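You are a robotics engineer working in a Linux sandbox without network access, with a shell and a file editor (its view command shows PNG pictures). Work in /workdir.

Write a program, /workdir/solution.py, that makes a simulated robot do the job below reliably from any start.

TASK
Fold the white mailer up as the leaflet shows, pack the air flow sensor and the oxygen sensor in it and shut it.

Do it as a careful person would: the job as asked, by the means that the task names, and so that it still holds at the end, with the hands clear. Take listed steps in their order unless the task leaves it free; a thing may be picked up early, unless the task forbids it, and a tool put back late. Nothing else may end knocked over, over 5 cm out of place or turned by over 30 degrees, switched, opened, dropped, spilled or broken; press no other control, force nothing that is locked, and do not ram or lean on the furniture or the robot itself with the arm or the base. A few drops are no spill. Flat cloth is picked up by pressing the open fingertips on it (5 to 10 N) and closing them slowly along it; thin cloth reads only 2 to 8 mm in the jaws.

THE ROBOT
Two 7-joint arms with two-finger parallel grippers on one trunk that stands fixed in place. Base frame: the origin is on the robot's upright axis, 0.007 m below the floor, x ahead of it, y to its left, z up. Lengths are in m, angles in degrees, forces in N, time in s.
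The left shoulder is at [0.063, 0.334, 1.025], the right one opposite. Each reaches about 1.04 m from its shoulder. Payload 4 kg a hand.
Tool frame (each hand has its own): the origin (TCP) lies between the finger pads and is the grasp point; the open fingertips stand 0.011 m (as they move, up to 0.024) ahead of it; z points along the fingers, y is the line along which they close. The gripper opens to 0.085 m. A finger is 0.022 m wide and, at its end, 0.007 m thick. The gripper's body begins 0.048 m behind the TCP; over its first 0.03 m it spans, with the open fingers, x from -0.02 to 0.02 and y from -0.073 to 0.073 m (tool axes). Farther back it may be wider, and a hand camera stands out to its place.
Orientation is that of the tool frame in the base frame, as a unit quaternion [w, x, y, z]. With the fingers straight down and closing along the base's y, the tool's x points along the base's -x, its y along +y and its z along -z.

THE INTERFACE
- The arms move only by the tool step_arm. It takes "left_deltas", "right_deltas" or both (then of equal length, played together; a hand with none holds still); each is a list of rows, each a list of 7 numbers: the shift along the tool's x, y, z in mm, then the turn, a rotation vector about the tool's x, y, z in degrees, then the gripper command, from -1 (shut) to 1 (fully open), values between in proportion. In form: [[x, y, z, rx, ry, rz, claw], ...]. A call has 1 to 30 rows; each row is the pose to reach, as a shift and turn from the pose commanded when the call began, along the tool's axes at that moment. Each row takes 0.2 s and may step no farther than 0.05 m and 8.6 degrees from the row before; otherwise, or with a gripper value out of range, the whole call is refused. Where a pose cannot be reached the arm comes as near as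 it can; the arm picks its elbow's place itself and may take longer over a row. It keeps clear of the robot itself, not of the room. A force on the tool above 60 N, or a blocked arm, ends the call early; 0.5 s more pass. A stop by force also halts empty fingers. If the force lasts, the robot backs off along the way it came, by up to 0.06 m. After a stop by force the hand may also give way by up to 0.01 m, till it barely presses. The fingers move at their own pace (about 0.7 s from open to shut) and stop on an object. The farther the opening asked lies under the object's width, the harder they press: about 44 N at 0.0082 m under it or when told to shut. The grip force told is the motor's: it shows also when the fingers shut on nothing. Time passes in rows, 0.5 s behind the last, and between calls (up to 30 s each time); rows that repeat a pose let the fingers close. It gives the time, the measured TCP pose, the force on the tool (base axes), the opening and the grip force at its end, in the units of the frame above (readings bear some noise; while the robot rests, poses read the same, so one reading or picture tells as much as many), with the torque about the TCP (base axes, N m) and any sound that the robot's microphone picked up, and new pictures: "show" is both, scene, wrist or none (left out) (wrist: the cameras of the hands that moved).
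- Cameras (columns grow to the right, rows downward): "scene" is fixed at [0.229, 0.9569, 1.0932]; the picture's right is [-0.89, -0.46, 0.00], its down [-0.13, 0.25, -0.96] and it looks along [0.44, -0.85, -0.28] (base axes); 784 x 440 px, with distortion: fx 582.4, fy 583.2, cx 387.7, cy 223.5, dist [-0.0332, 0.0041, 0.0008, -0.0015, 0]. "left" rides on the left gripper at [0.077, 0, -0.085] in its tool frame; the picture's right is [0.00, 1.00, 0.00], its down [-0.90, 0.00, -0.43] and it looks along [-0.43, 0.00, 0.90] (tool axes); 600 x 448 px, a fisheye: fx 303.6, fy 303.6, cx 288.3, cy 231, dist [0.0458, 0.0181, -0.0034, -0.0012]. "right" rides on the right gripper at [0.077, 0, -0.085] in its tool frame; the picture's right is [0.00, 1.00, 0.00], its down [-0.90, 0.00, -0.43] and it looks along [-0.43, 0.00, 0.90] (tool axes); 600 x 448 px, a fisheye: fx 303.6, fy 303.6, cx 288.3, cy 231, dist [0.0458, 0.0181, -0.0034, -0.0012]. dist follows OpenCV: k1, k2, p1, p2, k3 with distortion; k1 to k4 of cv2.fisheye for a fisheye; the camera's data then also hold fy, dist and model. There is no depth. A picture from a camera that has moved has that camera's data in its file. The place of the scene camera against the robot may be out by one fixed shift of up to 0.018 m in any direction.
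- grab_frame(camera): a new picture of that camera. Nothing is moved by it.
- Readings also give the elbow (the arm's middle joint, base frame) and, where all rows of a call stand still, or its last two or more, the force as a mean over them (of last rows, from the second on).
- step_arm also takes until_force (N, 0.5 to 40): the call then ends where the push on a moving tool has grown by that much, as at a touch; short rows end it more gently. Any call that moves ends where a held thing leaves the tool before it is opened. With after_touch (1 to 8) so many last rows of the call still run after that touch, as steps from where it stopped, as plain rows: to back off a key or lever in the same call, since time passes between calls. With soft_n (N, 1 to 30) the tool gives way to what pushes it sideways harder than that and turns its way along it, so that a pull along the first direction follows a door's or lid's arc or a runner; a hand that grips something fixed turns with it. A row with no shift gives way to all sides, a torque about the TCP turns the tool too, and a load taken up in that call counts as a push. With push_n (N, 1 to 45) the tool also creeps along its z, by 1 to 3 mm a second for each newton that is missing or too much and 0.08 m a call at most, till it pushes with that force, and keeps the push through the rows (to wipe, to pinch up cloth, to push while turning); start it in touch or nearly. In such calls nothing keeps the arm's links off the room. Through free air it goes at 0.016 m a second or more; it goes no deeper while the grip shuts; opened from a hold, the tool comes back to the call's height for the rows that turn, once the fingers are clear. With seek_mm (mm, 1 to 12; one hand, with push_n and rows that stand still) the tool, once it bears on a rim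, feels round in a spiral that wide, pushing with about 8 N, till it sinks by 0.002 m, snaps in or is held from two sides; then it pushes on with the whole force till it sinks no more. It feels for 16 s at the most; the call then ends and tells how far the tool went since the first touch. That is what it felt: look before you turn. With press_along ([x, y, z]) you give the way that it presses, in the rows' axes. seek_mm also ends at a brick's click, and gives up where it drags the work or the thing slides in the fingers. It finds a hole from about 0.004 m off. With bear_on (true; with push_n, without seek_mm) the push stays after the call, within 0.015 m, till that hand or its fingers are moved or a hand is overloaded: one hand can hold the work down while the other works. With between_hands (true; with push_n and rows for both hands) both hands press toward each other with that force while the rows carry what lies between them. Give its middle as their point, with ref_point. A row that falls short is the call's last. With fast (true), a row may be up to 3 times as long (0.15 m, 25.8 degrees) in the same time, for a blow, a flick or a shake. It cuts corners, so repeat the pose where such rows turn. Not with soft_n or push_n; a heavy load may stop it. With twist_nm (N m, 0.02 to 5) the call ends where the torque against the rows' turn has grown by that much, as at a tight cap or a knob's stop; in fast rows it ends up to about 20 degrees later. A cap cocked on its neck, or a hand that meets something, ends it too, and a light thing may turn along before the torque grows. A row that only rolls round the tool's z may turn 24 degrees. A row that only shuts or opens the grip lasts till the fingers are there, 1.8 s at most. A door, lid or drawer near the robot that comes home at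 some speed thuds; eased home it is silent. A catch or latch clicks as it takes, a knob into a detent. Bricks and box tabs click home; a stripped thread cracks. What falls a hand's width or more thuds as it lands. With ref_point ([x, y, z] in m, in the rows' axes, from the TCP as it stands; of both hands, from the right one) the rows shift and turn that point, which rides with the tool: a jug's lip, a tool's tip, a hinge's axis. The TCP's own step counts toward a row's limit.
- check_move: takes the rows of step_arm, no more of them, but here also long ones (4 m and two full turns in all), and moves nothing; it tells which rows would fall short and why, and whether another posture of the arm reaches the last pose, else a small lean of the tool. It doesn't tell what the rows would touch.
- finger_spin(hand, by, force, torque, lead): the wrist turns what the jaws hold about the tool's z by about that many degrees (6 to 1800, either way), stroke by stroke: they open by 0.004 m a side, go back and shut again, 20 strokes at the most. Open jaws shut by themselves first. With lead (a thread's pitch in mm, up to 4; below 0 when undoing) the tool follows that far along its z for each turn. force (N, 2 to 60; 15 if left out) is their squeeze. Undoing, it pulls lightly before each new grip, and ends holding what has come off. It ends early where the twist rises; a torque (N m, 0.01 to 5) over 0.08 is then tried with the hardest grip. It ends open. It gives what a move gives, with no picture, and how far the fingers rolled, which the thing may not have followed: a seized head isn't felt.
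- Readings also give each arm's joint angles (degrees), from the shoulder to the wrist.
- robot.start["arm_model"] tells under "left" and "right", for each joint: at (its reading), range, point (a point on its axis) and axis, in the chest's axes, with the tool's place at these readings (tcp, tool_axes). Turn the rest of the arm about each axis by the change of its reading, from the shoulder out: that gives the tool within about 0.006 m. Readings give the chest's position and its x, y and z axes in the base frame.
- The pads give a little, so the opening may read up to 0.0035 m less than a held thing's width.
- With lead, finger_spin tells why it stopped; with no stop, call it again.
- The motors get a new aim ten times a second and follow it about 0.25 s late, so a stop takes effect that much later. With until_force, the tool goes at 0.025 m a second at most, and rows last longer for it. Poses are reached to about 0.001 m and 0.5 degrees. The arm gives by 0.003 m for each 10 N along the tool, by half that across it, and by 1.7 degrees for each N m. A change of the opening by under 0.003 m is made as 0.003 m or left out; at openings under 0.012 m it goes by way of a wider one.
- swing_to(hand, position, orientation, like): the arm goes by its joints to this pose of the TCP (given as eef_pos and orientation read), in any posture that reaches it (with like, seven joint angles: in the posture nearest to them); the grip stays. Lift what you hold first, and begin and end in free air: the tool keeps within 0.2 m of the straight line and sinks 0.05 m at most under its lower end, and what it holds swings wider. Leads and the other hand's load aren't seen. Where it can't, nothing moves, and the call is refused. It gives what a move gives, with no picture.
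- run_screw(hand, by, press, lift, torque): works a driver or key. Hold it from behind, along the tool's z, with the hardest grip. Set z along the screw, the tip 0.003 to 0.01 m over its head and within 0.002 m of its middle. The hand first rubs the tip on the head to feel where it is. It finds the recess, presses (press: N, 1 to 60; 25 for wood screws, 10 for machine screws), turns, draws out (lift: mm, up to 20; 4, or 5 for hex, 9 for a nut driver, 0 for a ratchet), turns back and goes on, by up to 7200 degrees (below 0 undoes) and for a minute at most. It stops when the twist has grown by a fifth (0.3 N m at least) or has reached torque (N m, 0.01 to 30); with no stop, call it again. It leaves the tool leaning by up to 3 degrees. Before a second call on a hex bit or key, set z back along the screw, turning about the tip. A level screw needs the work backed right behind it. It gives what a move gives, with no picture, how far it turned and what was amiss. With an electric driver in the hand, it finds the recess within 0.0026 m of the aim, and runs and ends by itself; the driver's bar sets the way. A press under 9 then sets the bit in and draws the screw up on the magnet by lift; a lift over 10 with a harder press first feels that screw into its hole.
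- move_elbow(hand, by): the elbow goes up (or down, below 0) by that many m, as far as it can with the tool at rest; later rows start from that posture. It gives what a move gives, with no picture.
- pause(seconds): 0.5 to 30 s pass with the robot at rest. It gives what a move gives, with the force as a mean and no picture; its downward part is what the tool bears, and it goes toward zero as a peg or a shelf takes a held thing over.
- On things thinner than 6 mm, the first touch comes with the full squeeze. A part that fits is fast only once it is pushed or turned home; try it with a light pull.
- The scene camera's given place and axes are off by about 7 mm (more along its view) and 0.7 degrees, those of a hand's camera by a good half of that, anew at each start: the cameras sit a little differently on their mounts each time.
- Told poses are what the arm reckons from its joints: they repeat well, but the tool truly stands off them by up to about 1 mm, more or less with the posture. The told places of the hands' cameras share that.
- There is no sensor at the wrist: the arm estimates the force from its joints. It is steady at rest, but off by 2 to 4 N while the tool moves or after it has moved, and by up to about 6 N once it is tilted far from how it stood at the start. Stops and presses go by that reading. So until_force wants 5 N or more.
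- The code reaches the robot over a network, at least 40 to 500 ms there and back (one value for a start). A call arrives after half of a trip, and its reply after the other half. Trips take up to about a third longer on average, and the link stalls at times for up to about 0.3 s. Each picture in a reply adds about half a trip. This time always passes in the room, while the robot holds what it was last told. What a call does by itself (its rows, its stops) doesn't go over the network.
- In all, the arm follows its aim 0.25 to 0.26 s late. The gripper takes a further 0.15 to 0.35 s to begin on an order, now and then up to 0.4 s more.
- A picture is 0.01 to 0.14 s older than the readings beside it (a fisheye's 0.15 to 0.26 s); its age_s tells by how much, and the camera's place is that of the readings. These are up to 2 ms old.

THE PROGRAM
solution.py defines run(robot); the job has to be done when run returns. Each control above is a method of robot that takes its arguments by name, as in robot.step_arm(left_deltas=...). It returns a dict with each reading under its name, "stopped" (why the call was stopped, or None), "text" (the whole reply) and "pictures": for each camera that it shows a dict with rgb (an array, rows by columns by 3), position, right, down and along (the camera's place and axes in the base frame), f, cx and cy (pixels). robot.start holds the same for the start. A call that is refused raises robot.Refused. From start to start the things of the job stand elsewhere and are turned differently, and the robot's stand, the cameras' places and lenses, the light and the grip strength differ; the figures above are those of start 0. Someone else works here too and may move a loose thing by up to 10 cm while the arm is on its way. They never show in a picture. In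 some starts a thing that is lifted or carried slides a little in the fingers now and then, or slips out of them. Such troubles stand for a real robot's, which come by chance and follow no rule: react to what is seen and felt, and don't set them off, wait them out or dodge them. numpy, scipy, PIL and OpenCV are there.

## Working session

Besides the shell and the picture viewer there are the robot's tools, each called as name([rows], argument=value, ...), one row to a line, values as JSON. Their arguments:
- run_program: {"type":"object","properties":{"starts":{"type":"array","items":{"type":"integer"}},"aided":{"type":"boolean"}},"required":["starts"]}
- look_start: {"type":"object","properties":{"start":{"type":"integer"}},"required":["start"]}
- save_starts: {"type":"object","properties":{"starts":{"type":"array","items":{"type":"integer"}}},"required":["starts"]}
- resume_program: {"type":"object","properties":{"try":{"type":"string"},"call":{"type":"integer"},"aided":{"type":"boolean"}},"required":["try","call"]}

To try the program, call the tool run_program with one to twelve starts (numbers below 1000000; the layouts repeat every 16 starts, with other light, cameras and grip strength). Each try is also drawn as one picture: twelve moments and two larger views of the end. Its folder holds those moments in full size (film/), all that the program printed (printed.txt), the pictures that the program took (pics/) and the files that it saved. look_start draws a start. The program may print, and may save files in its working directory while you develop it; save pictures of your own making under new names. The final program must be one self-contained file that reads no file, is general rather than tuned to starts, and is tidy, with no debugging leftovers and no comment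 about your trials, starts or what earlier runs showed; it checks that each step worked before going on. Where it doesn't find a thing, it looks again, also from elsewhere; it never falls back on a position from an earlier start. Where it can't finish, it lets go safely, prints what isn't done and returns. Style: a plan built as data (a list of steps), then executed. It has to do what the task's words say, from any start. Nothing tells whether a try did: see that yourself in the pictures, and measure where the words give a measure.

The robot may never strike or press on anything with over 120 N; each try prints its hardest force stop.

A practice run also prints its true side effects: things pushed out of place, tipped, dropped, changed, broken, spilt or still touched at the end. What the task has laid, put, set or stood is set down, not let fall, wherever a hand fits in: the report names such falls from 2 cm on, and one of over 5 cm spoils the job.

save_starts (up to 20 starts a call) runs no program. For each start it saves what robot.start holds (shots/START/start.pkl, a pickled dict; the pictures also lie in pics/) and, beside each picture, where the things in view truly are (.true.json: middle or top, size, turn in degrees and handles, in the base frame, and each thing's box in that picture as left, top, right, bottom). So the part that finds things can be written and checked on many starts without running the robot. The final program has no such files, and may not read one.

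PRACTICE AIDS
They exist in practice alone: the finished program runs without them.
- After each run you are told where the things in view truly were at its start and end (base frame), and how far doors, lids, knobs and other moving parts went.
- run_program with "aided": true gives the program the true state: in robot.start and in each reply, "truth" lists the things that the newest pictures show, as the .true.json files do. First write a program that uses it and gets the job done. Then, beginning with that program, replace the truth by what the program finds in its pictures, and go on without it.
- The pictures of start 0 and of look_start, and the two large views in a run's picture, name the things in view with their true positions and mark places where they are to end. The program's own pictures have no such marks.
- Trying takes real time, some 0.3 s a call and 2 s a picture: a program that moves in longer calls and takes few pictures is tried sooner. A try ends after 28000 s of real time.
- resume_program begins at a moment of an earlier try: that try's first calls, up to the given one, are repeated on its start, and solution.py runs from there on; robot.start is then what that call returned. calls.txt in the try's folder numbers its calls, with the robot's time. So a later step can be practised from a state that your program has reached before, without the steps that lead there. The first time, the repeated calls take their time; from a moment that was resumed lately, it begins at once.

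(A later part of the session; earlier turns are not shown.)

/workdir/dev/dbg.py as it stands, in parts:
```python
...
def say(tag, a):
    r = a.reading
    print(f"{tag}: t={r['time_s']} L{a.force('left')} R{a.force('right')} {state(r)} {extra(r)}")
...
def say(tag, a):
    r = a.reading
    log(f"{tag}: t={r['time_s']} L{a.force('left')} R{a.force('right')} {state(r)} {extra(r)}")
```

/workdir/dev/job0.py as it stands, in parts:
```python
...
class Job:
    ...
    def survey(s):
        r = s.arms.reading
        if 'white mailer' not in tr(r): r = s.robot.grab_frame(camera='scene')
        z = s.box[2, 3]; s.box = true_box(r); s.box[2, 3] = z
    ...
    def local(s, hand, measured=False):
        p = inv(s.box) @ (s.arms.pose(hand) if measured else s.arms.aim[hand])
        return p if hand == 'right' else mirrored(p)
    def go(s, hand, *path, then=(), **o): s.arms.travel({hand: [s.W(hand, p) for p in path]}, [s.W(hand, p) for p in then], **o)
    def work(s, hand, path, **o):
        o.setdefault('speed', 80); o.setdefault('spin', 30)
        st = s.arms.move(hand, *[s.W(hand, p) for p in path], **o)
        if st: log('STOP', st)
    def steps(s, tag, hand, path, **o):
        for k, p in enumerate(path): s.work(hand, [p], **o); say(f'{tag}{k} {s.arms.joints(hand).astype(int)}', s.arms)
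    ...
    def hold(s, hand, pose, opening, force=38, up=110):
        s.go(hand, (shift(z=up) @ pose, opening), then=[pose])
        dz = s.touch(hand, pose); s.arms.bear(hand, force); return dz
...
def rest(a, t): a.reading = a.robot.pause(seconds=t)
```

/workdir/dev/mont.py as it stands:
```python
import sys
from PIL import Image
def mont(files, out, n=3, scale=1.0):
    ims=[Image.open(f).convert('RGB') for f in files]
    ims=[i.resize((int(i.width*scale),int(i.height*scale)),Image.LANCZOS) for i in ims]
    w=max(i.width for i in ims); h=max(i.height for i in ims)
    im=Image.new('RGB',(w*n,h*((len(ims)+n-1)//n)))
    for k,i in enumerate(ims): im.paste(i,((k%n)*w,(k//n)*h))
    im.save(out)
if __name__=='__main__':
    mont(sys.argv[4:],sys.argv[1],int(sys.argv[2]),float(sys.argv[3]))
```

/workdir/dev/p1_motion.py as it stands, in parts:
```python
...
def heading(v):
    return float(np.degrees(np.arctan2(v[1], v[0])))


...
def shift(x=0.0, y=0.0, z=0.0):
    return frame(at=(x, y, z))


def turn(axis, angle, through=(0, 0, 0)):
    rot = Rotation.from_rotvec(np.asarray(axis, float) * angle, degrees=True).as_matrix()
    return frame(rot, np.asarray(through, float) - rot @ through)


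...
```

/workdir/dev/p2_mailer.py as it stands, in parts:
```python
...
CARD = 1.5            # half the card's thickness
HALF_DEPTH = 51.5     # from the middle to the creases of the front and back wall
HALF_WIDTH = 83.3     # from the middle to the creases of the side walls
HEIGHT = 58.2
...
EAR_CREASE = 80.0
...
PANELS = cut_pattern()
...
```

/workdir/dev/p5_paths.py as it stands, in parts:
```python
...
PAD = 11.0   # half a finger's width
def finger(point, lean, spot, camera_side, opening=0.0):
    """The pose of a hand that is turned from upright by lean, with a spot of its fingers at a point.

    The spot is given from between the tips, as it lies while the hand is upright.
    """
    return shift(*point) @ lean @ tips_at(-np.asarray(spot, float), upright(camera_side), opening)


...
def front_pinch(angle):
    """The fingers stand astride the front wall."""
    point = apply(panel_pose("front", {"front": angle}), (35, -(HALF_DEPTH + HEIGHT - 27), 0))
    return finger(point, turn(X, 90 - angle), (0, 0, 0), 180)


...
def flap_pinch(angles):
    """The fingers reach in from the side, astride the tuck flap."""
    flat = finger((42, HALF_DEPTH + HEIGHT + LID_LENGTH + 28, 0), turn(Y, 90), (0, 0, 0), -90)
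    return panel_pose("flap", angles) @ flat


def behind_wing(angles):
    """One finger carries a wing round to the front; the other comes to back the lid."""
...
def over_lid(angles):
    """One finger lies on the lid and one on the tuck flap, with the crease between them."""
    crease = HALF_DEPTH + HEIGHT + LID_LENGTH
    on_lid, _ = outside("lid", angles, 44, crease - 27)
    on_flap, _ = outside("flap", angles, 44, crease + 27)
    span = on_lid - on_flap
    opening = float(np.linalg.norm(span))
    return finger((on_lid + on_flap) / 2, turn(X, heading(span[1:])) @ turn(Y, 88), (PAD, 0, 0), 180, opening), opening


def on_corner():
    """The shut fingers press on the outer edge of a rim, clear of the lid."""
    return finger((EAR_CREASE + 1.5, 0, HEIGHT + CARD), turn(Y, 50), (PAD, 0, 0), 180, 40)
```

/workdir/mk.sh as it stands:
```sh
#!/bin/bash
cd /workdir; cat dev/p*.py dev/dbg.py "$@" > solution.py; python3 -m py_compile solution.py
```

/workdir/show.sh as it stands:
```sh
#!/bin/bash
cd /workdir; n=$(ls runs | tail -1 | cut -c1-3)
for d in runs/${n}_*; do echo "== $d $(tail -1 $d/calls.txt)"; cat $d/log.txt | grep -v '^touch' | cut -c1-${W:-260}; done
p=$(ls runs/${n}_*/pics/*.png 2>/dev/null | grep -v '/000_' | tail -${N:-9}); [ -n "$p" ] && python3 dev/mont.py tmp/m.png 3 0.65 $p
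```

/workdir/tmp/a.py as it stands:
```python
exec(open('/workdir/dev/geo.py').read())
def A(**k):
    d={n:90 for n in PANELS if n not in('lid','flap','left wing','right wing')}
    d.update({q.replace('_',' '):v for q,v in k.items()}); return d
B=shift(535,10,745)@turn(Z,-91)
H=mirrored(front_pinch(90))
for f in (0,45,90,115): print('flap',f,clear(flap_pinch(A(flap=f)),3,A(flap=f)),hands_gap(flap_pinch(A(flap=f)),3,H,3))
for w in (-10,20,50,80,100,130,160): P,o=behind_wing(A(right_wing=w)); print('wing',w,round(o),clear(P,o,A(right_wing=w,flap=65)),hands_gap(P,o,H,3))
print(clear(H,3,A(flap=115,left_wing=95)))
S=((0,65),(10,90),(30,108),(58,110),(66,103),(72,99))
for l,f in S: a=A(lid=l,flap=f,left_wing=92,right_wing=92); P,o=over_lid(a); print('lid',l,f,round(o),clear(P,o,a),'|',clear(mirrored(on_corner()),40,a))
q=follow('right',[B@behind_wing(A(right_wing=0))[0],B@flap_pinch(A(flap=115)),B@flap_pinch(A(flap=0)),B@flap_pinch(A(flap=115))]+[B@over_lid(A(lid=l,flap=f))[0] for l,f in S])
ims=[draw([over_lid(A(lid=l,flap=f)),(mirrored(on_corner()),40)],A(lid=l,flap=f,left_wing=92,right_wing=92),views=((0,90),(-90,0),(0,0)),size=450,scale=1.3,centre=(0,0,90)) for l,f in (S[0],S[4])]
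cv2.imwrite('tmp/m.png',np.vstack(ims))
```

View /workdir/tmp/m.png

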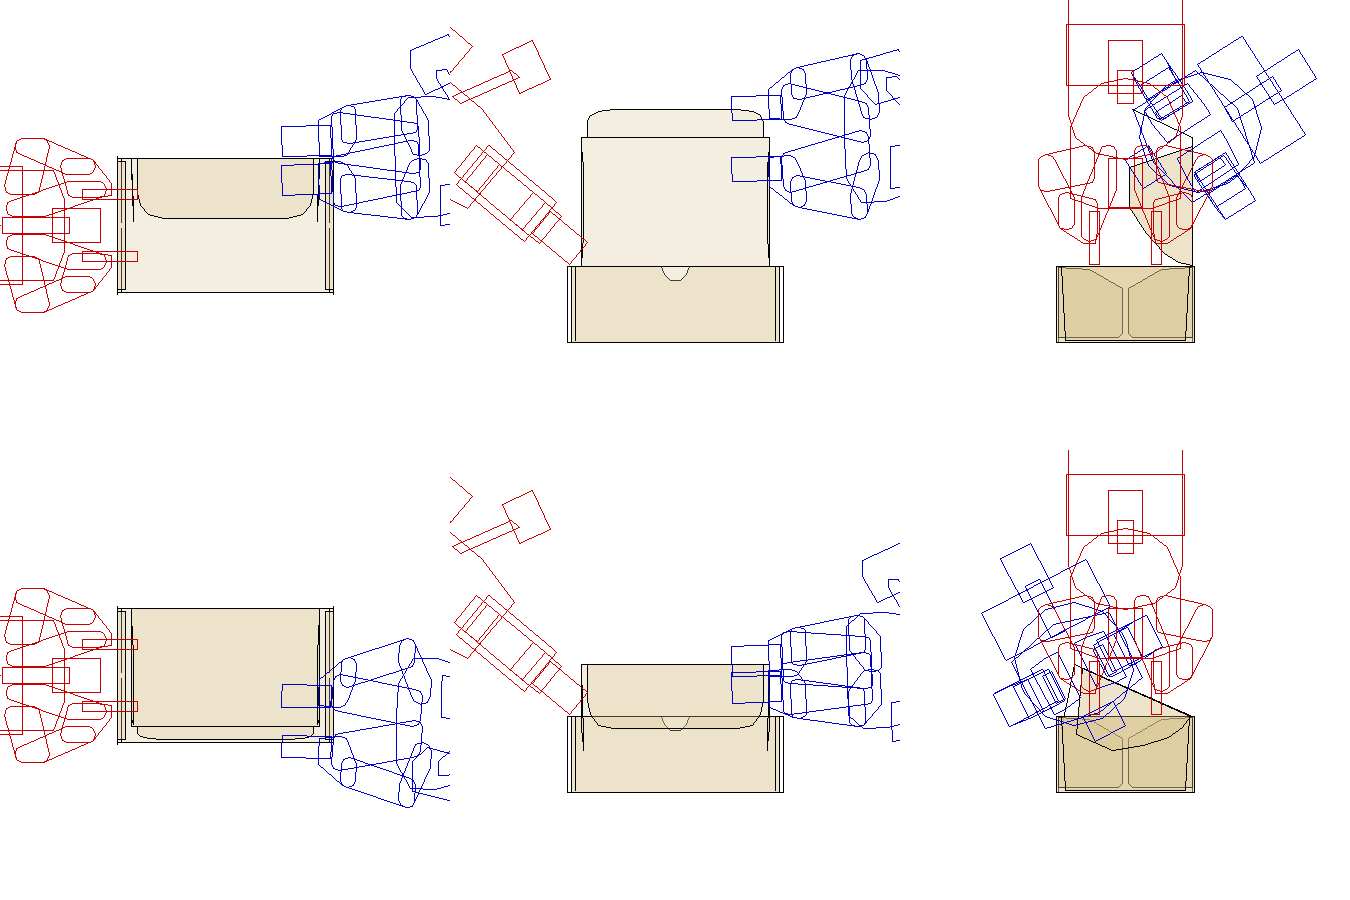

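```bash
cd /workdir && python3 - <<'EOF'
s=open('dev/p5_paths.py').read()
s=s.replace('finger((EAR_CREASE + 1.5, 0, HEIGHT + CARD), turn(Y, 50), (PAD, 0, 0), 180, 40)','finger((HALF_WIDTH, 0, HEIGHT + CARD), turn(Y, 20), (4.5 - PAD, 0, 0), 0, 40)')
s=s.replace('turn(X, heading(span[1:])) @ turn(Y, 88), (PAD, 0, 0)','turn(X, heading(span[1:])) @ turn(Y, 60), (PAD, 0, 0)').replace('angles, 44, crease','angles, 20, crease')
s=s.replace('LID_LENGTH + 28, 0), turn(Y, 90), (0, 0, 0), -90)','LID_LENGTH + 25, 0), turn(Z, 12) @ turn(Y, 90), (0, 0, 0), -90)')
open('dev/p5_paths.py','w').write(s)
EOF
sed -i 's/flap=115/flap=105/g; s/90,115/90,105/' tmp/a.py; python3 tmp/a.py | grep -v ^wing | cut -c1-250
cat > dev/e1.py <<'EOF'
def A(**k):
    d={n:90 for n in PANELS if n not in('lid','flap','left wing','right wing')}
    d.update({q.replace('_',' '):v for q,v in k.items()}); return d
def run(robot):
    j = Job(robot); a = j.arms; R, L = 'right', 'left'
    P = front_pinch(90)
    for h, o in ((R, L), (L, R)):
        j.go(h, shift(130, 0, 0) @ j.local(h)); j.survey()
        j.go(o, (shift(0, 0, 70) @ P, 24), P); j.work(o, [(P, 0)]); say('pinch', a)
        if h == R:
            path = [flap_pinch(A(flap=f)) for f in range(0, 106, 7)]
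            j.go(h, (shift(60, 0, 0) @ path[0], 30), path[0], then=path, show='wrist'); j.work(h, [(path[0], 0)]); say('flap', a)
            j.work(h, path, show='both'); say('flap', a); rest(a, 2)
            j.work(h, path[:7:-1]); j.work(h, [(path[8], 30)]); j.go(h, shift(110, 0, 0) @ path[8], show='wrist'); say('free', a)
        path = [behind_wing(A(right_wing=w)) for w in range(-20, 161, 10)]
        j.go(h, (shift(50, 0, 0) @ path[0][0], 0), path[0], then=path)
        j.work(h, path[:7], show='wrist'); say('wing40', a)
        j.work(h, path[7:13], show='wrist'); say('wing100', a)
        j.work(h, path[13:], show='wrist'); say('wing160', a); rest(a, 6)
        j.work(h, path[:8:-2]); j.go(h, shift(60, 0, 0) @ j.local(h), show='wrist'); say('free', a)
        j.work(o, [(P, 24)]); j.go(o, shift(0, -10, 40) @ P, shift(0, -40, 70) @ P)
    j.go(R, shift(150, 0, 0) @ j.local(R)); j.survey()
    j.go(L, shift(60, 0, 60) @ j.local(L))
    j.go(L, (shift(70, 0, 40) @ on_corner(), 40)); j.hold(L, on_corner(), 40, 25, 15); say('hold', a)
    W = dict(left_wing=92, right_wing=92)
    p0 = over_lid(A(lid=-5, flap=45))
    j.go(R, (shift(90, 10, 10) @ p0[0], p0[1]), p0, show='both')
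    j.steps('lid', R, [over_lid(A(lid=l, flap=f)) for l, f in ((3, 70), (10, 90), (25, 105), (40, 110), (54, 111), (61, 110), (67, 105))], show='wrist')
    p, w = over_lid(A(lid=67, flap=105))
    robot.grab_frame(camera='scene')
EOF
./mk.sh dev/job0.py dev/e1.py
```

```text
flap 0 flap/pad-:-0 flap/follower-:4 pad+/vision:50
flap 45 flap/pad+:-0 flap/follower+:4 pad+/vision:37
flap 90 flap/pad+:-0 flap/follower+:4 spring-/camera:40
flap 105 lid/pad+:10 flap/pad-:-0 flap/follower-:4 right wing/spring+:9 spring-/camera:38
front/pad+:-0 front/follower+:3 flap/driver-:11
lid 0 65 47 lid/pad+:-0 lid/follower+:12 flap/pad-:-0 flap/follower-:12 | left front ear/pad-:4 left back ear/pad+:4 left outer/pad+:1 left rim/pad+:0 left inner/pad+:3 left wing/pad+:8 left wing/spring+:11
lid 10 90 40 lid/pad+:-0 lid/follower+:11 flap/pad-:-0 flap/follower-:11 | left front ear/pad-:4 left back ear/pad+:4 left outer/pad+:1 left rim/pad+:0 left inner/pad+:3 left wing/pad+:7 left wing/spring+:11
lid 30 108 34 lid/pad+:-0 lid/follower+:9 flap/pad-:-0 flap/follower-:9 | lid/spring+:12 left front ear/pad-:4 left back ear/pad+:4 left outer/pad+:1 left rim/pad+:0 left inner/pad+:3 left wing/pad+:6 left wing/spring+:10
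lid 58 110 33 lid/pad+:-0 lid/follower+:9 flap/pad-:-0 flap/follower-:9 | lid/pad+:10 left front ear/pad-:4 left back ear/pad+:4 left outer/pad+:1 left rim/pad+:0 left inner/pad+:3 left wing/pad+:6 left wing/spring-:11
lid 66 103 36 front/pad-:11 lid/pad+:0 lid/follower+:10 flap/pad-:0 flap/follower-:10 | lid/pad+:8 left front ear/pad-:4 left back ear/pad+:4 left outer/pad+:1 left rim/pad+:0 left inner/pad+:3 left wing/pad+:6
lid 72 99 37 front/pad-:2 lid/pad+:-0 lid/follower+:10 flap/pad-:-0 flap/follower-:10 | lid/pad+:7 left front ear/pad-:4 left back ear/pad+:4 left outer/pad+:1 left rim/pad+:0 left inner/pad+:3 left wing/pad+:5
right 0 [-34  78 -44  83 -43  59 136] margin 34 wrist [ 587 -432  906] 
right 1 [-32  79 -42 104 -78  53  96] margin 41 wrist [ 489 -358  878] 
right 2 [-17  59 -23  90 -69  66 -38] margin 40 wrist [ 580 -360  997] 
right 3 [-26  74 -33 104 -83  62  98] margin 39 wrist [ 489 -358  878] 
right 4 [ -5  73 -23  52 -46  90  61] margin 27 wrist [ 718 -295  990] 
right 5 [ -9  62 -25  72 -45  72  86] margin 33 wrist [ 654 -295 1031] 
right 6 [-16  54 -34  97 -52  44 123] margin 48 wrist [ 548 -294 1044] 
right 7 [-36  79 -70 119 -53  -6 167] margin 8 wrist [ 436 -292  999] 
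right 8 [-37  85 -73 122 -40 -13 162] margin 13 wrist [ 418 -291  982] 
right 9 [-38  88 -73 124 -30 -17 159] margin 16 wrist [ 405 -291  967] 
```

resume_program(try="025_start9", call=113, aided=true)

```text
start 9: the program ran to its end; ended at 368 s after 49 calls; force stops 0; side effects: return box lid is still touched; return box flap is still touched; picture: runs/026_start9/film.png
truly, at the start (base frame, m): white mailer middle [0.604, -0.086, 0.744], turned -96.0 degrees; air flow sensor middle [0.765, -0.347, 0.752], turned -22.0 degrees; white mailer inside top [0.608, -0.087, 0.746], turned -96.0 degrees; oxygen sensor middle [0.649, 0.308, 0.754], turned 1.0 degrees; white mailer right inner wall middle [0.585, -0.262, 0.744], turned to -0.0 degrees (shut 90.0, open 0.0); white mailer right wall top middle [0.589, -0.23, 0.744], turned to -0.0 degrees (shut 90.0, open 0.0); white mailer right outer wall middle [0.592, -0.198, 0.744], turned to -0.0 degrees (shut 90.0, open 0.0); white mailer right front ear middle [0.515, -0.18, 0.744], turned to -0.0 degrees (shut 90.0, open 0.0); white mailer right back ear middle [0.672, -0.196, 0.744], turned to 0.0 degrees (shut 90.0, open 0.0); white mailer front wall middle [0.524, -0.078, 0.744], turned to 0.0 degrees (shut 90.0, open 0.0); white mailer right lid wing middle [0.753, -0.195, 0.744], turned to 0.0 degrees (shut 90.0, open 0.0); white mailer back wall middle [0.684, -0.095, 0.744], turned to -0.0 degrees (shut 90.0, open 0.0); white mailer lid middle [0.763, -0.103, 0.744], turned to -0.0 degrees (shut 90.0, open 0.0); white mailer left inner wall middle [0.622, 0.089, 0.744], turned to -0.0 degrees (shut 90.0, open 0.0); white mailer left front ear middle [0.536, 0.024, 0.744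], turned to -0.0 degrees (shut 90.0, open 0.0); white mailer left wall top middle [0.619, 0.058, 0.744], turned to -0.0 degrees (shut 90.0, open 0.0)
truly, at the end (base frame, m): white mailer middle [0.59, 0.02, 0.745], turned -105.0 degrees; air flow sensor middle [0.765, -0.347, 0.752], turned -22.0 degrees; white mailer inside top [0.594, 0.019, 0.746], turned -105.0 degrees; oxygen sensor middle [0.649, 0.308, 0.754], turned 1.0 degrees; white mailer tuck flap middle [0.537, 0.035, 0.817], turned to 82.5 degrees (shut 90.0, open 0.0); white mailer left outer wall middle [0.612, 0.101, 0.774], turned to 89.5 degrees (shut 90.0, open 0.0); white mailer left wall top middle [0.611, 0.097, 0.802], turned to 95.1 degrees (shut 90.0, open 0.0); white mailer left lid wing middle [0.619, 0.108, 0.825], turned to -10.6 degrees (shut 90.0, open 0.0); white mailer lid middle [0.593, 0.019, 0.821], turned to 67.1 degrees (shut 90.0, open 0.0); white mailer front wall middle [0.54, 0.034, 0.773], turned to 90.0 degrees (shut 90.0, open 0.0); white mailer right lid wing middle [0.567, -0.048, 0.801], turned to 90.9 degrees (shut 90.0, open 0.0); white mailer right wall top middle [0.569, -0.057, 0.802], turned to 93.8 degrees (shut 90.0, open 0.0); white mailer right front ear middle [0.541, -0.049, 0.772], turned to 89.4 degrees (shut 90.0, open 0.0); white mailer right inner wall middle [0.57, -0.054, 0.774], turned to 85.4 degrees (shut 90.0, open 0.0); white mailer right outer wall middle [0.568, -0.06, 0.774], turned to 89.5 degrees (shut 90.0, open 0.0); white mailer back wall middle [0.639, 0.007, 0.774], turned to 91.3 degrees (shut 90.0, open 0.0)
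truly, parts that move: white mailer right inner wall turns from 90 (shut) to 0 (open) degrees: -0 at the start, -0 to 106.3 on the way, 85.4 at the end; white mailer right wall top turns from 90 (shut) to 0 (open) degrees: -0 at the start, -0 to 98.8 on the way, 93.8 at the end; white mailer right outer wall turns from 90 (shut) to 0 (open) degrees: -0 at the start, -0 to 90.2 on the way, 89.5 at the end; white mailer right front ear turns from 90 (shut) to 0 (open) degrees: -0 at the start, -0 to 89.9 on the way, 89.4 at the end; white mailer right back ear turns from 90 (shut) to 0 (open) degrees: 0 at the start, 0 to 90 on the way, 89.4 at the end; white mailer front wall turns from 90 (shut) to 0 (open) degrees: 0 at the start, 0 to 91.3 on the way, 90 at the end; white mailer right lid wing turns from 90 (shut) to 0 (open) degrees: 0 at the start, 0 to 157.6 on the way, 90.9 at the end; white mailer back wall turns from 90 (shut) to 0 (open) degrees: -0 at the start, -0 to 91.3 on the way, 91.3 at the end
```

```bash
cd /workdir && N=15 ./show.sh
```

```text
== runs/026_start9 162 367.8 s grab_frame
pinch: t=260.9 L[-1.  -0.2  1.8] R[0.4 0.2 0.4] box [533.2  12.2 744.5] -91.3 t0 F=90 B=89 eLF=89 eRF=89 eLB=89 Lo=90 Lt=92 Li=87 Rt=94 Ri=85 lid=1 wL=1 
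flap: t=271.6 L[-0.7 -1.3  2. ] R[-2.6  0.2 -1.8] box [532.3  12.5 744.5] -91.4 t0 F=90 B=90 eLF=89 eRF=89 eLB=89 Lo=90 Lt=92 Li=87 Ri=85 lid=1 wR=1 
flap: t=279.4 L[-0.3  0.8  0.9] R[-2.5  1.2 -2.2] box [533.1  12.6 744.8] -91.1 t0 F=90 B=89 eRF=89 Lo=90 Lt=92 Li=87 Ro=90 Rt=94 Ri=85 lid=1 wR=1 tuck=104 
free: t=288.2 L[0.4 0.5 1.3] R[-1.7  1.2 -1.8] box [532.6  12.5 744.7] -91.2 t0 F=90 B=90 eRF=89 Lo=90 Lt=92 Li=87 Ro=90 Rt=94 Ri=85 wL=1 wR=1 
wing40: t=294.6 L[-1.6  1.   1.8] R[-2.8 -1.  -2.5] box [531.4  13.  746.1] -91.2 t1 F=91 B=91 eRF=90 Lo=90 Lt=92 Li=87 Ro=90 Rt=94 Ri=85 lid=5 wL=1 wR=27 
wing100: t=296.4 L[-2.6  2.6  2.6] R[-1.2 -1.4 -3.4] box [532.   13.1 747.1] -91.1 t2 F=91 B=91 eRF=90 Lo=90 Lt=92 Li=87 Ro=90 Rt=94 Ri=85 lid=5 wR=99 tuck=56 
wing160: t=298.9 L[-0.1  1.4  2.7] R[-2.4 -2.9 -2.4] box [533.2  13.6 744.8] -90.6 t0 F=90 B=91 eRF=89 Lo=90 Lt=92 Li=87 Ro=90 Rt=94 Ri=85 wR=157 tuck=56 
free: t=308.7 L[-0.9 -1.5  1.2] R[-1.7  1.3 -2.9] box [532.6  12.8 744.7] -91.1 t0 F=90 B=90 eRF=89 Lo=90 Lt=92 Li=87 Ro=90 Rt=94 Ri=85 wL=1 wR=91 
pinch: t=317.7 L[-0.3  1.3 -0.3] R[-0.3  1.1 -1.5] box [571.6  55.7 744.2] -87.0 t0 F=90 B=91 eRF=89 Lo=90 Lt=92 Li=87 Ro=90 Rt=94 Ri=85 lid=-1 wL=1 wR=91 
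wing40: t=324.5 L[-0.7  0.6 -1.1] R[-0.3 -0.7 -1.4] box [577.   42.8 744.2] -94.7 t0 F=90 eRF=89 eRB=89 Lo=90 Lt=92 Li=87 Ro=90 Rt=94 Ri=85 tuck=56 
wing100: t=326.4 L[-0.6  1.7  0.1] R[-0.4 -0.7 -1.3] box [577.3  42.9 744.2] -94.7 t0 F=90 B=91 eRF=89 Lo=90 Lt=92 Li=87 Ro=90 Rt=94 Ri=85 wR=91 tuck=56 
wing160: t=328.3 L[-2.2  1.6 -0.3] R[-0.3 -0.7 -1.4] box [581.9  43.1 744.2] -98.4 t0 F=90 B=91 eRF=89 Lo=90 Lt=92 Li=87 Ro=90 Rt=94 Ri=85 wR=91 tuck=56 
free: t=338.1 L[ 0.1  1.2 -0.7] R[-0.4 -0.7 -1.3] box [581.9  43.1 744.2] -98.4 t0 F=90 B=91 eRF=89 Lo=90 Lt=92 Li=87 Ro=90 Rt=94 Ri=85 wR=91 tuck=56 
hold: t=354.0 L[ 0.6 -0.4  1. ] R[-2.1 -0.7  0.2] box [581.1  30.7 744.2] -103.2 t0 F=90 B=91 eRF=89 Lo=90 Lt=92 Li=87 Ro=90 Rt=94 Ri=85 wR=91 tuck=56 
lid0 [ -6  71 -28  55 -44  76  62]: t=359.2 L[ 0.3 -0.4  0.9] R[-1.4  1.7 -0.3] box [580.7  30.1 744.1] -103.4 t0 F=90 B=91 eRF=89 Lo=90 Lt=92 Ro=90 Rt=94 Ri=85 lid=3 wR=91 tuck=64 
lid1 [ -8  64 -30  70 -44  63  80]: t=360.5 L[ 0.5 -0.3  1. ] R[-0.5  0.7  1.5] box [581.2  29.4 744.1] -103.1 t0 F=90 B=91 eRF=89 Lo=90 Lt=92 Ro=90 Rt=94 Ri=85 lid=9 wR=91 tuck=85 
lid2 [-14  58 -38  89 -48  40 106]: t=362.0 L[ 0.3 -0.1  0.9] R[-3.2  1.1  2.2] box [581.2  27.8 744.1] -103.5 t0 F=90 B=91 eRF=89 Lo=90 Lt=92 Ro=90 Rt=94 Ri=85 lid=23 wR=91 tuck=100 
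lid3 [-22  62 -53 103 -53  15 133]: t=363.8 L[0.1 0.1 0.9] R[-1.6 -0.2  1.3] box [585.2  24.7 744.2] -103.6 t0 F=90 B=91 eRF=89 Lo=90 Lt=92 Ro=90 Rt=94 Ri=85 lid=40 wR=91 tuck=102 
lid4 [-29  79 -73 113 -47 -13 152]: t=365.1 L[0.4 0.6 0.3] R[-1.8  0.1  0.7] box [586.6  23.4 744.1] -104.1 t0 F=90 B=91 eRF=89 Lo=90 Lt=92 Ro=90 Rt=94 Ri=85 lid=54 wL=-4 wR=91 tuck=99 
lid5 [-30  86 -76 117 -35 -22 151]: t=366.2 L[0.5 0.6 0.4] R[-1.2  0.1  1.1] box [586.8  22.2 744.7] -104.6 t0 F=90 B=91 eRF=89 Lo=90 Lt=93 Ro=90 Rt=94 Ri=85 lid=61 wL=-9 wR=91 tuck=96 
lid6 [-30  89 -77 119 -30 -26 151]: t=367.6 L[0.6 1.1 0.5] R[-1.2  2.2 -0.1] box [589.9  20.1 744.5] -105.4 t0 F=90 B=91 eRF=89 Lo=90 Lt=95 Ro=90 Rt=94 Ri=85 lid=67 wL=-11 wR=91 tuck=83 
```

View /workdir/tmp/m.png

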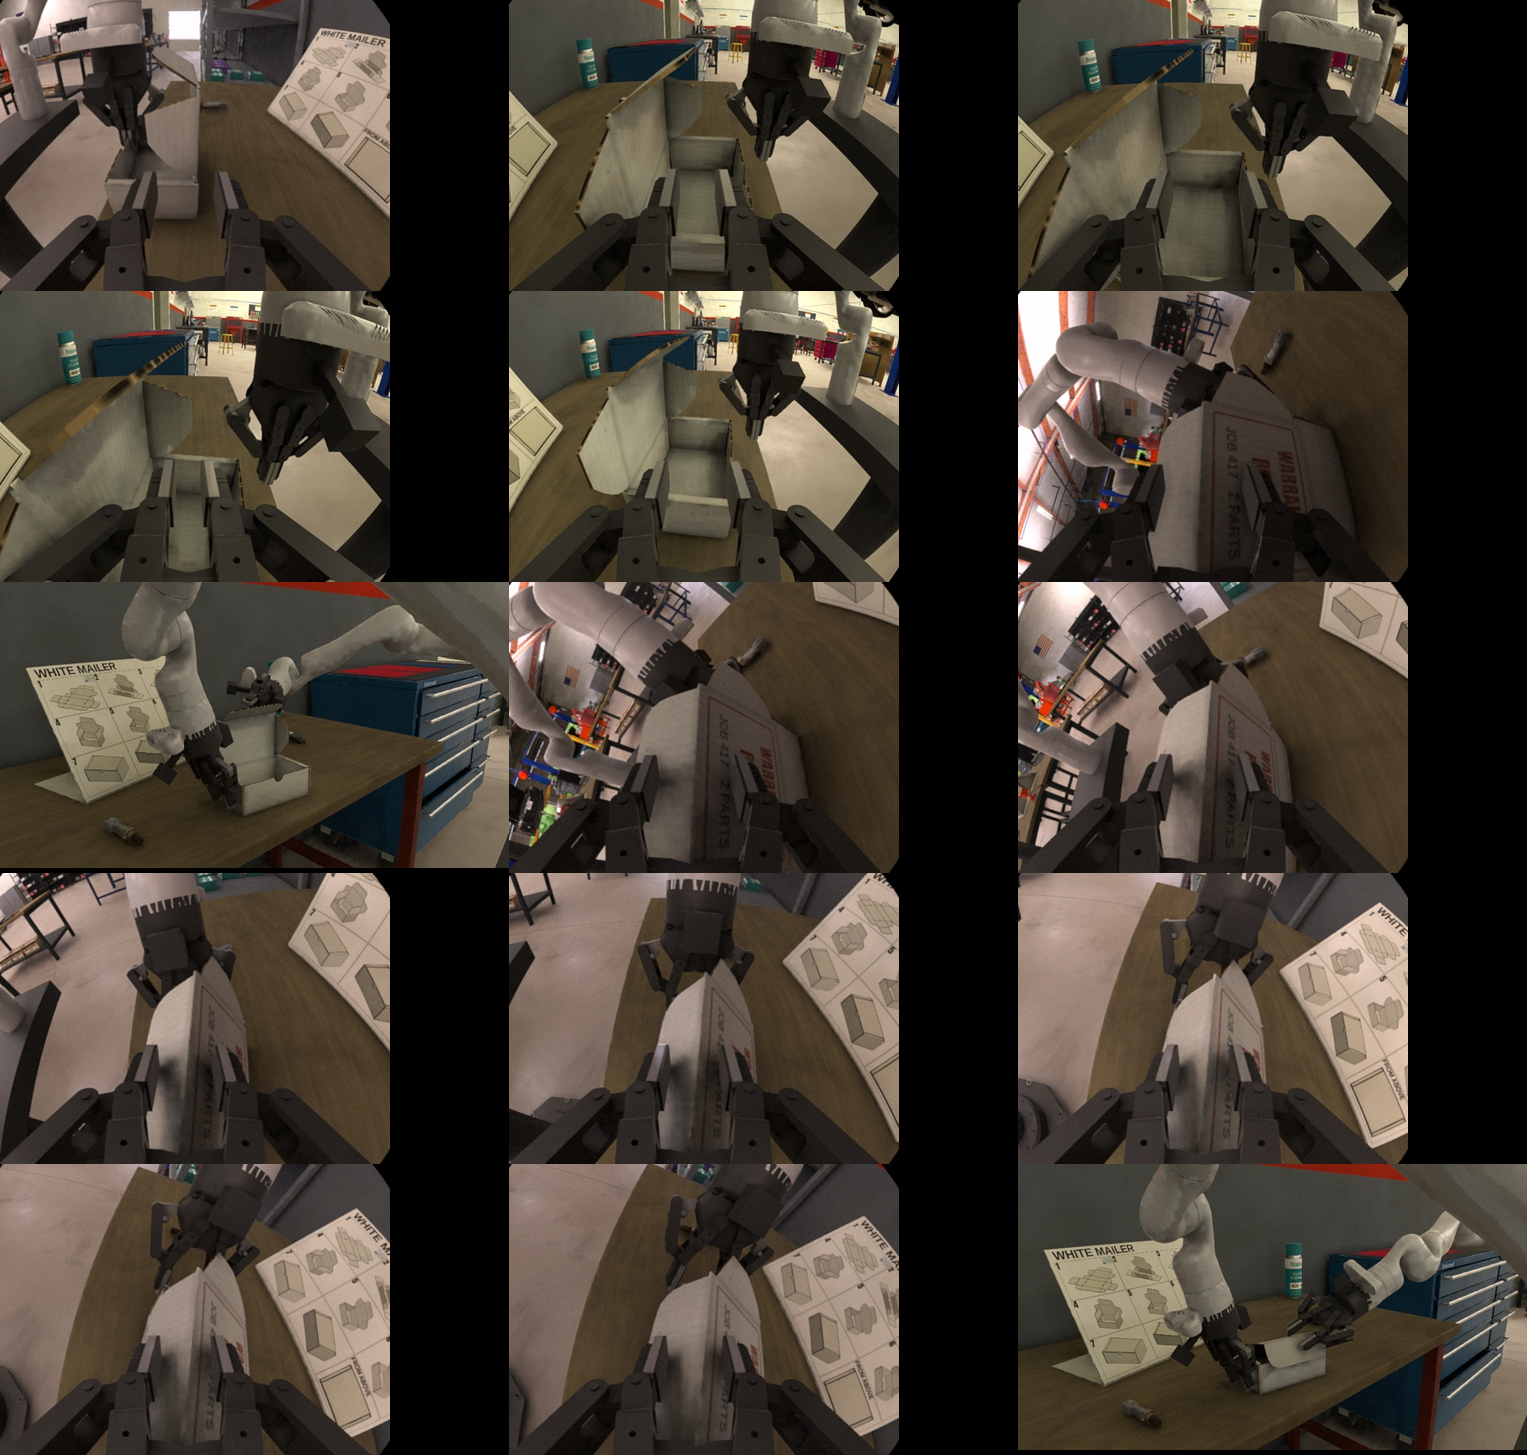

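```bash
cd /workdir && grep -n -E ' (308|309|310|311|312)\.' runs/026_start9/calls.txt; cp dev/e1.py dev/e_wing.py; cat > dev/e1.py <<'EOF'
def A(**k):
    d={n:90 for n in PANELS if n not in('lid','flap','left wing','right wing')}
    d.update({q.replace('_',' '):v for q,v in k.items()}); return d
def out(P): return shift(max(220 - P[0, 3], 0), 0, 0) @ P
def run(robot):
    j = Job(robot); a = j.arms; R, L = 'right', 'left'; a.jaws[L] = 0
    def via(h, *path, then=(), **o):
        p = path[0]
        j.go(h, out(j.local(h)), (out(p[0]), p[1]), *path, then=then, **o)
    P = front_pinch(90)
    j.work(L, [(P, 24)]); j.go(L, shift(0, -6, 40) @ P, shift(0, -40, 70) @ P)
    for h, o in ((L, R),):
        j.go(h, out(j.local(h))); j.survey()
        via(o, (shift(0, -40, 70) @ P, 24), shift(0, -6, 40) @ P, P); j.work(o, [(P, 0)]); say('pinch', a)
        path = [behind_wing(A(right_wing=w)) for w in range(-20, 161, 10)]
        via(h, (shift(50, 0, 0) @ path[0][0], 0), path[0], then=path)
        j.work(h, path, show='wrist'); say('wing160', a); rest(a, 6)
        j.work(h, path[:8:-2]); j.go(h, shift(60, 0, 0) @ j.local(h), show='wrist'); say('free', a)
        j.work(o, [(P, 24)]); j.go(o, shift(0, -6, 40) @ P, shift(0, -40, 70) @ P)
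    j.survey()
    via(L, (shift(25, 0, 25) @ on_corner(), 40)); j.hold(L, on_corner(), 40, 25, 15); say('hold', a)
    p0 = over_lid(A(lid=-5, flap=45))
    via(R, (shift(70, 15, 15) @ p0[0], p0[1]), p0, show='both')
    j.steps('lid', R, [over_lid(A(lid=l, flap=f)) for l, f in ((3, 70), (10, 90), (25, 105), (40, 112), (54, 114), (61, 114), (67, 108))], show='wrist')
    p, w = over_lid(A(lid=67, flap=108))
    hinge = (0, HALF_DEPTH, HEIGHT)
    j.work(R, [(shift(z=-2) @ p @ shift(0, 0, 0), w)])
    robot.grab_frame(camera='scene')
EOF
./mk.sh dev/job0.py dev/e1.py
```

```text
132:132 308.7 s step_arm
133:133 310.0 s step_arm
134:134 311.2 s step_arm
```

resume_program(try="026_start9", call=132, aided=true)

```text
start 9: the program ran to its end; ended at 371 s after 27 calls; force stops 0; side effects: return box flap is still touched; return box left side is still touched; return box left roll is still touched; picture: runs/027_start9/film.png
truly, at the start (base frame, m): white mailer middle [0.604, -0.086, 0.744], turned -96.0 degrees; air flow sensor middle [0.765, -0.347, 0.752], turned -22.0 degrees; white mailer inside top [0.608, -0.087, 0.746], turned -96.0 degrees; oxygen sensor middle [0.649, 0.308, 0.754], turned 1.0 degrees; white mailer right inner wall middle [0.585, -0.262, 0.744], turned to -0.0 degrees (shut 90.0, open 0.0); white mailer right wall top middle [0.589, -0.23, 0.744], turned to -0.0 degrees (shut 90.0, open 0.0); white mailer right outer wall middle [0.592, -0.198, 0.744], turned to -0.0 degrees (shut 90.0, open 0.0); white mailer right front ear middle [0.515, -0.18, 0.744], turned to -0.0 degrees (shut 90.0, open 0.0); white mailer right back ear middle [0.672, -0.196, 0.744], turned to 0.0 degrees (shut 90.0, open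 0.0); white mailer front wall middle [0.524, -0.078, 0.744], turned to 0.0 degrees (shut 90.0, open 0.0); white mailer right lid wing middle [0.753, -0.195, 0.744], turned to 0.0 degrees (shut 90.0, open 0.0); white mailer back wall middle [0.684, -0.095, 0.744], turned to -0.0 degrees (shut 90.0, open 0.0); white mailer lid middle [0.763, -0.103, 0.744], turned to -0.0 degrees (shut 90.0, open 0.0); white mailer left inner wall middle [0.622, 0.089, 0.744], turned to -0.0 degrees (shut 90.0, open 0.0); white mailer left front ear middle [0.536, 0.024, 0.744], turned to -0.0 degrees (shut 90.0, open 0.0); white mailer left wall top middle [0.619, 0.058, 0.744], turned to -0.0 degrees (shut 90.0, open 0.0)
truly, at the end (base frame, m): white mailer middle [0.535, 0.013, 0.744], turned -91.0 degrees; air flow sensor middle [0.765, -0.347, 0.752], turned -22.0 degrees; white mailer inside top [0.539, 0.013, 0.746], turned -91.0 degrees; oxygen sensor middle [0.649, 0.308, 0.754], turned 1.0 degrees; white mailer left wall top middle [0.536, 0.093, 0.802], turned to 91.9 degrees (shut 90.0, open 0.0); white mailer left lid wing middle [0.533, 0.084, 0.801], turned to 92.7 degrees (shut 90.0, open 0.0); white mailer tuck flap middle [0.49, 0.014, 0.813], turned to 104.1 degrees (shut 90.0, open 0.0); white mailer left outer wall middle [0.536, 0.097, 0.774], turned to 89.6 degrees (shut 90.0, open 0.0); white mailer left inner wall middle [0.536, 0.089, 0.774], turned to 87.4 degrees (shut 90.0, open 0.0); white mailer lid middle [0.539, 0.013, 0.821], turned to 68.3 degrees (shut 90.0, open 0.0); white mailer right lid wing middle [0.53, -0.058, 0.801], turned to 91.0 degrees (shut 90.0, open 0.0); white mailer right wall top middle [0.533, -0.067, 0.802], turned to 93.9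 degrees (shut 90.0, open 0.0); white mailer front wall middle [0.483, 0.014, 0.773], turned to 90.1 degrees (shut 90.0, open 0.0); white mailer right inner wall middle [0.533, -0.063, 0.774], turned to 85.4 degrees (shut 90.0, open 0.0); white mailer right outer wall middle [0.533, -0.07, 0.774], turned to 89.5 degrees (shut 90.0, open 0.0); white mailer back wall middle [0.586, 0.012, 0.774], turned to 90.3 degrees (shut 90.0, open 0.0)
truly, parts that move: white mailer right inner wall turns from 90 (shut) to 0 (open) degrees: -0 at the start, -0 to 85.4 on the way, 85.4 at the end; white mailer right wall top turns from 90 (shut) to 0 (open) degrees: -0 at the start, -0 to 93.9 on the way, 93.9 at the end; white mailer right outer wall turns from 90 (shut) to 0 (open) degrees: -0 at the start, -0 to 89.6 on the way, 89.5 at the end; white mailer right front ear turns from 90 (shut) to 0 (open) degrees: -0 at the start, -0 to 89.4 on the way, 89.4 at the end; white mailer right back ear turns from 90 (shut) to 0 (open) degrees: 0 at the start, 0 to 89.5 on the way, 89.4 at the end; white mailer front wall turns from 90 (shut) to 0 (open) degrees: 0 at the start, 0 to 91.3 on the way, 90.1 at the end; white mailer right lid wing turns from 90 (shut) to 0 (open) degrees: 0 at the start, 0 to 157.6 on the way, 91 at the end; white mailer back wall turns from 90 (shut) to 0 (open) degrees: -0 at the start, -0 to 91.3 on the way, 90.3 at the end
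```

```bash
cd /workdir && N=6 ./show.sh | sed 's/ e[LR][FB]=[0-9]*//g; s/ [LR][oti]=[0-9]*//g'
```

```text
== runs/027_start9 159 370.5 s grab_frame
pinch: t=320.7 L[-1.8 -2.   0.2] R[-0.9 -1.5  0. ] box [534.3  13.  744.6] -91.0 t0 F=90 B=90 wR=91 
wing160: t=329.3 L[-1.7  3.8 -1.8] R[-1.1 -1.9  0.3] box [535.2  12.  744.8] -91.8 t0 F=90 lid=1 wL=160 wR=91 tuck=56 
free: t=339.9 L[-2.8  1.9 -0.9] R[-1.5 -1.1  1.1] box [534.4  13.4 744.7] -91.2 t0 F=90 B=91 wL=93 wR=91 
hold: t=354.6 L[-0.6  0.7 18.2] R[-1.  -0.1  0. ] box [534.4  13.  744.5] -91.1 t0 F=90 B=91 wL=93 wR=91 tuck=56 
lid0 [-10  72 -35  57 -34  80  62]: t=361.2 L[-0.4  1.  24.9] R[-1.4  0.8 -2.2] box [534.2  13.1 744.4] -91.3 t0 F=90 B=91 lid=4 wL=93 wR=91 tuck=64 
lid1 [-14  66 -38  72 -33  66  78]: t=362.5 L[-0.4  1.  24.8] R[-1.5  0.6  1.1] box [534.3  13.  744.2] -91.3 t0 F=90 B=91 lid=9 wL=93 wR=91 tuck=85 
lid2 [-21  60 -45  91 -34  43 102]: t=364.0 L[-0.7  1.3 25.5] R[-3.2  1.6  2.3] box [534.2  13.1 744.2] -91.3 t0 F=90 B=91 lid=24 wL=93 wR=91 tuck=101 
lid3 [-28  63 -56 106 -34  20 122]: t=366.0 L[-0.2  0.8 24.6] R[-4.1  1.6  1.8] box [534.2  13.1 744.2] -91.3 t0 F=90 B=91 lid=40 wL=93 wR=91 tuck=107 
lid4 [-34  74 -66 117 -27  -1 135]: t=367.5 L[-0.2  1.1 24.5] R[-4.4  2.1  1.9] box [534.4  13.1 744.2] -91.1 t0 F=90 B=91 lid=55 wL=93 wR=91 tuck=106 
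lid5 [-35  80 -69 121 -20 -10 139]: t=368.6 L[-0.2  1.  24.7] R[-3.1  0.   0.8] box [534.3  13.1 744.3] -91.1 t0 F=90 B=90 lid=62 wL=93 wR=91 tuck=105 
lid6 [-36  83 -70 123 -19 -14 144]: t=369.5 L[-0.4  1.1 24.7] R[-3.   1.6  0.4] box [534.4  13.1 744.3] -91.1 t0 F=90 B=90 lid=67 wL=93 wR=91 tuck=104 
```

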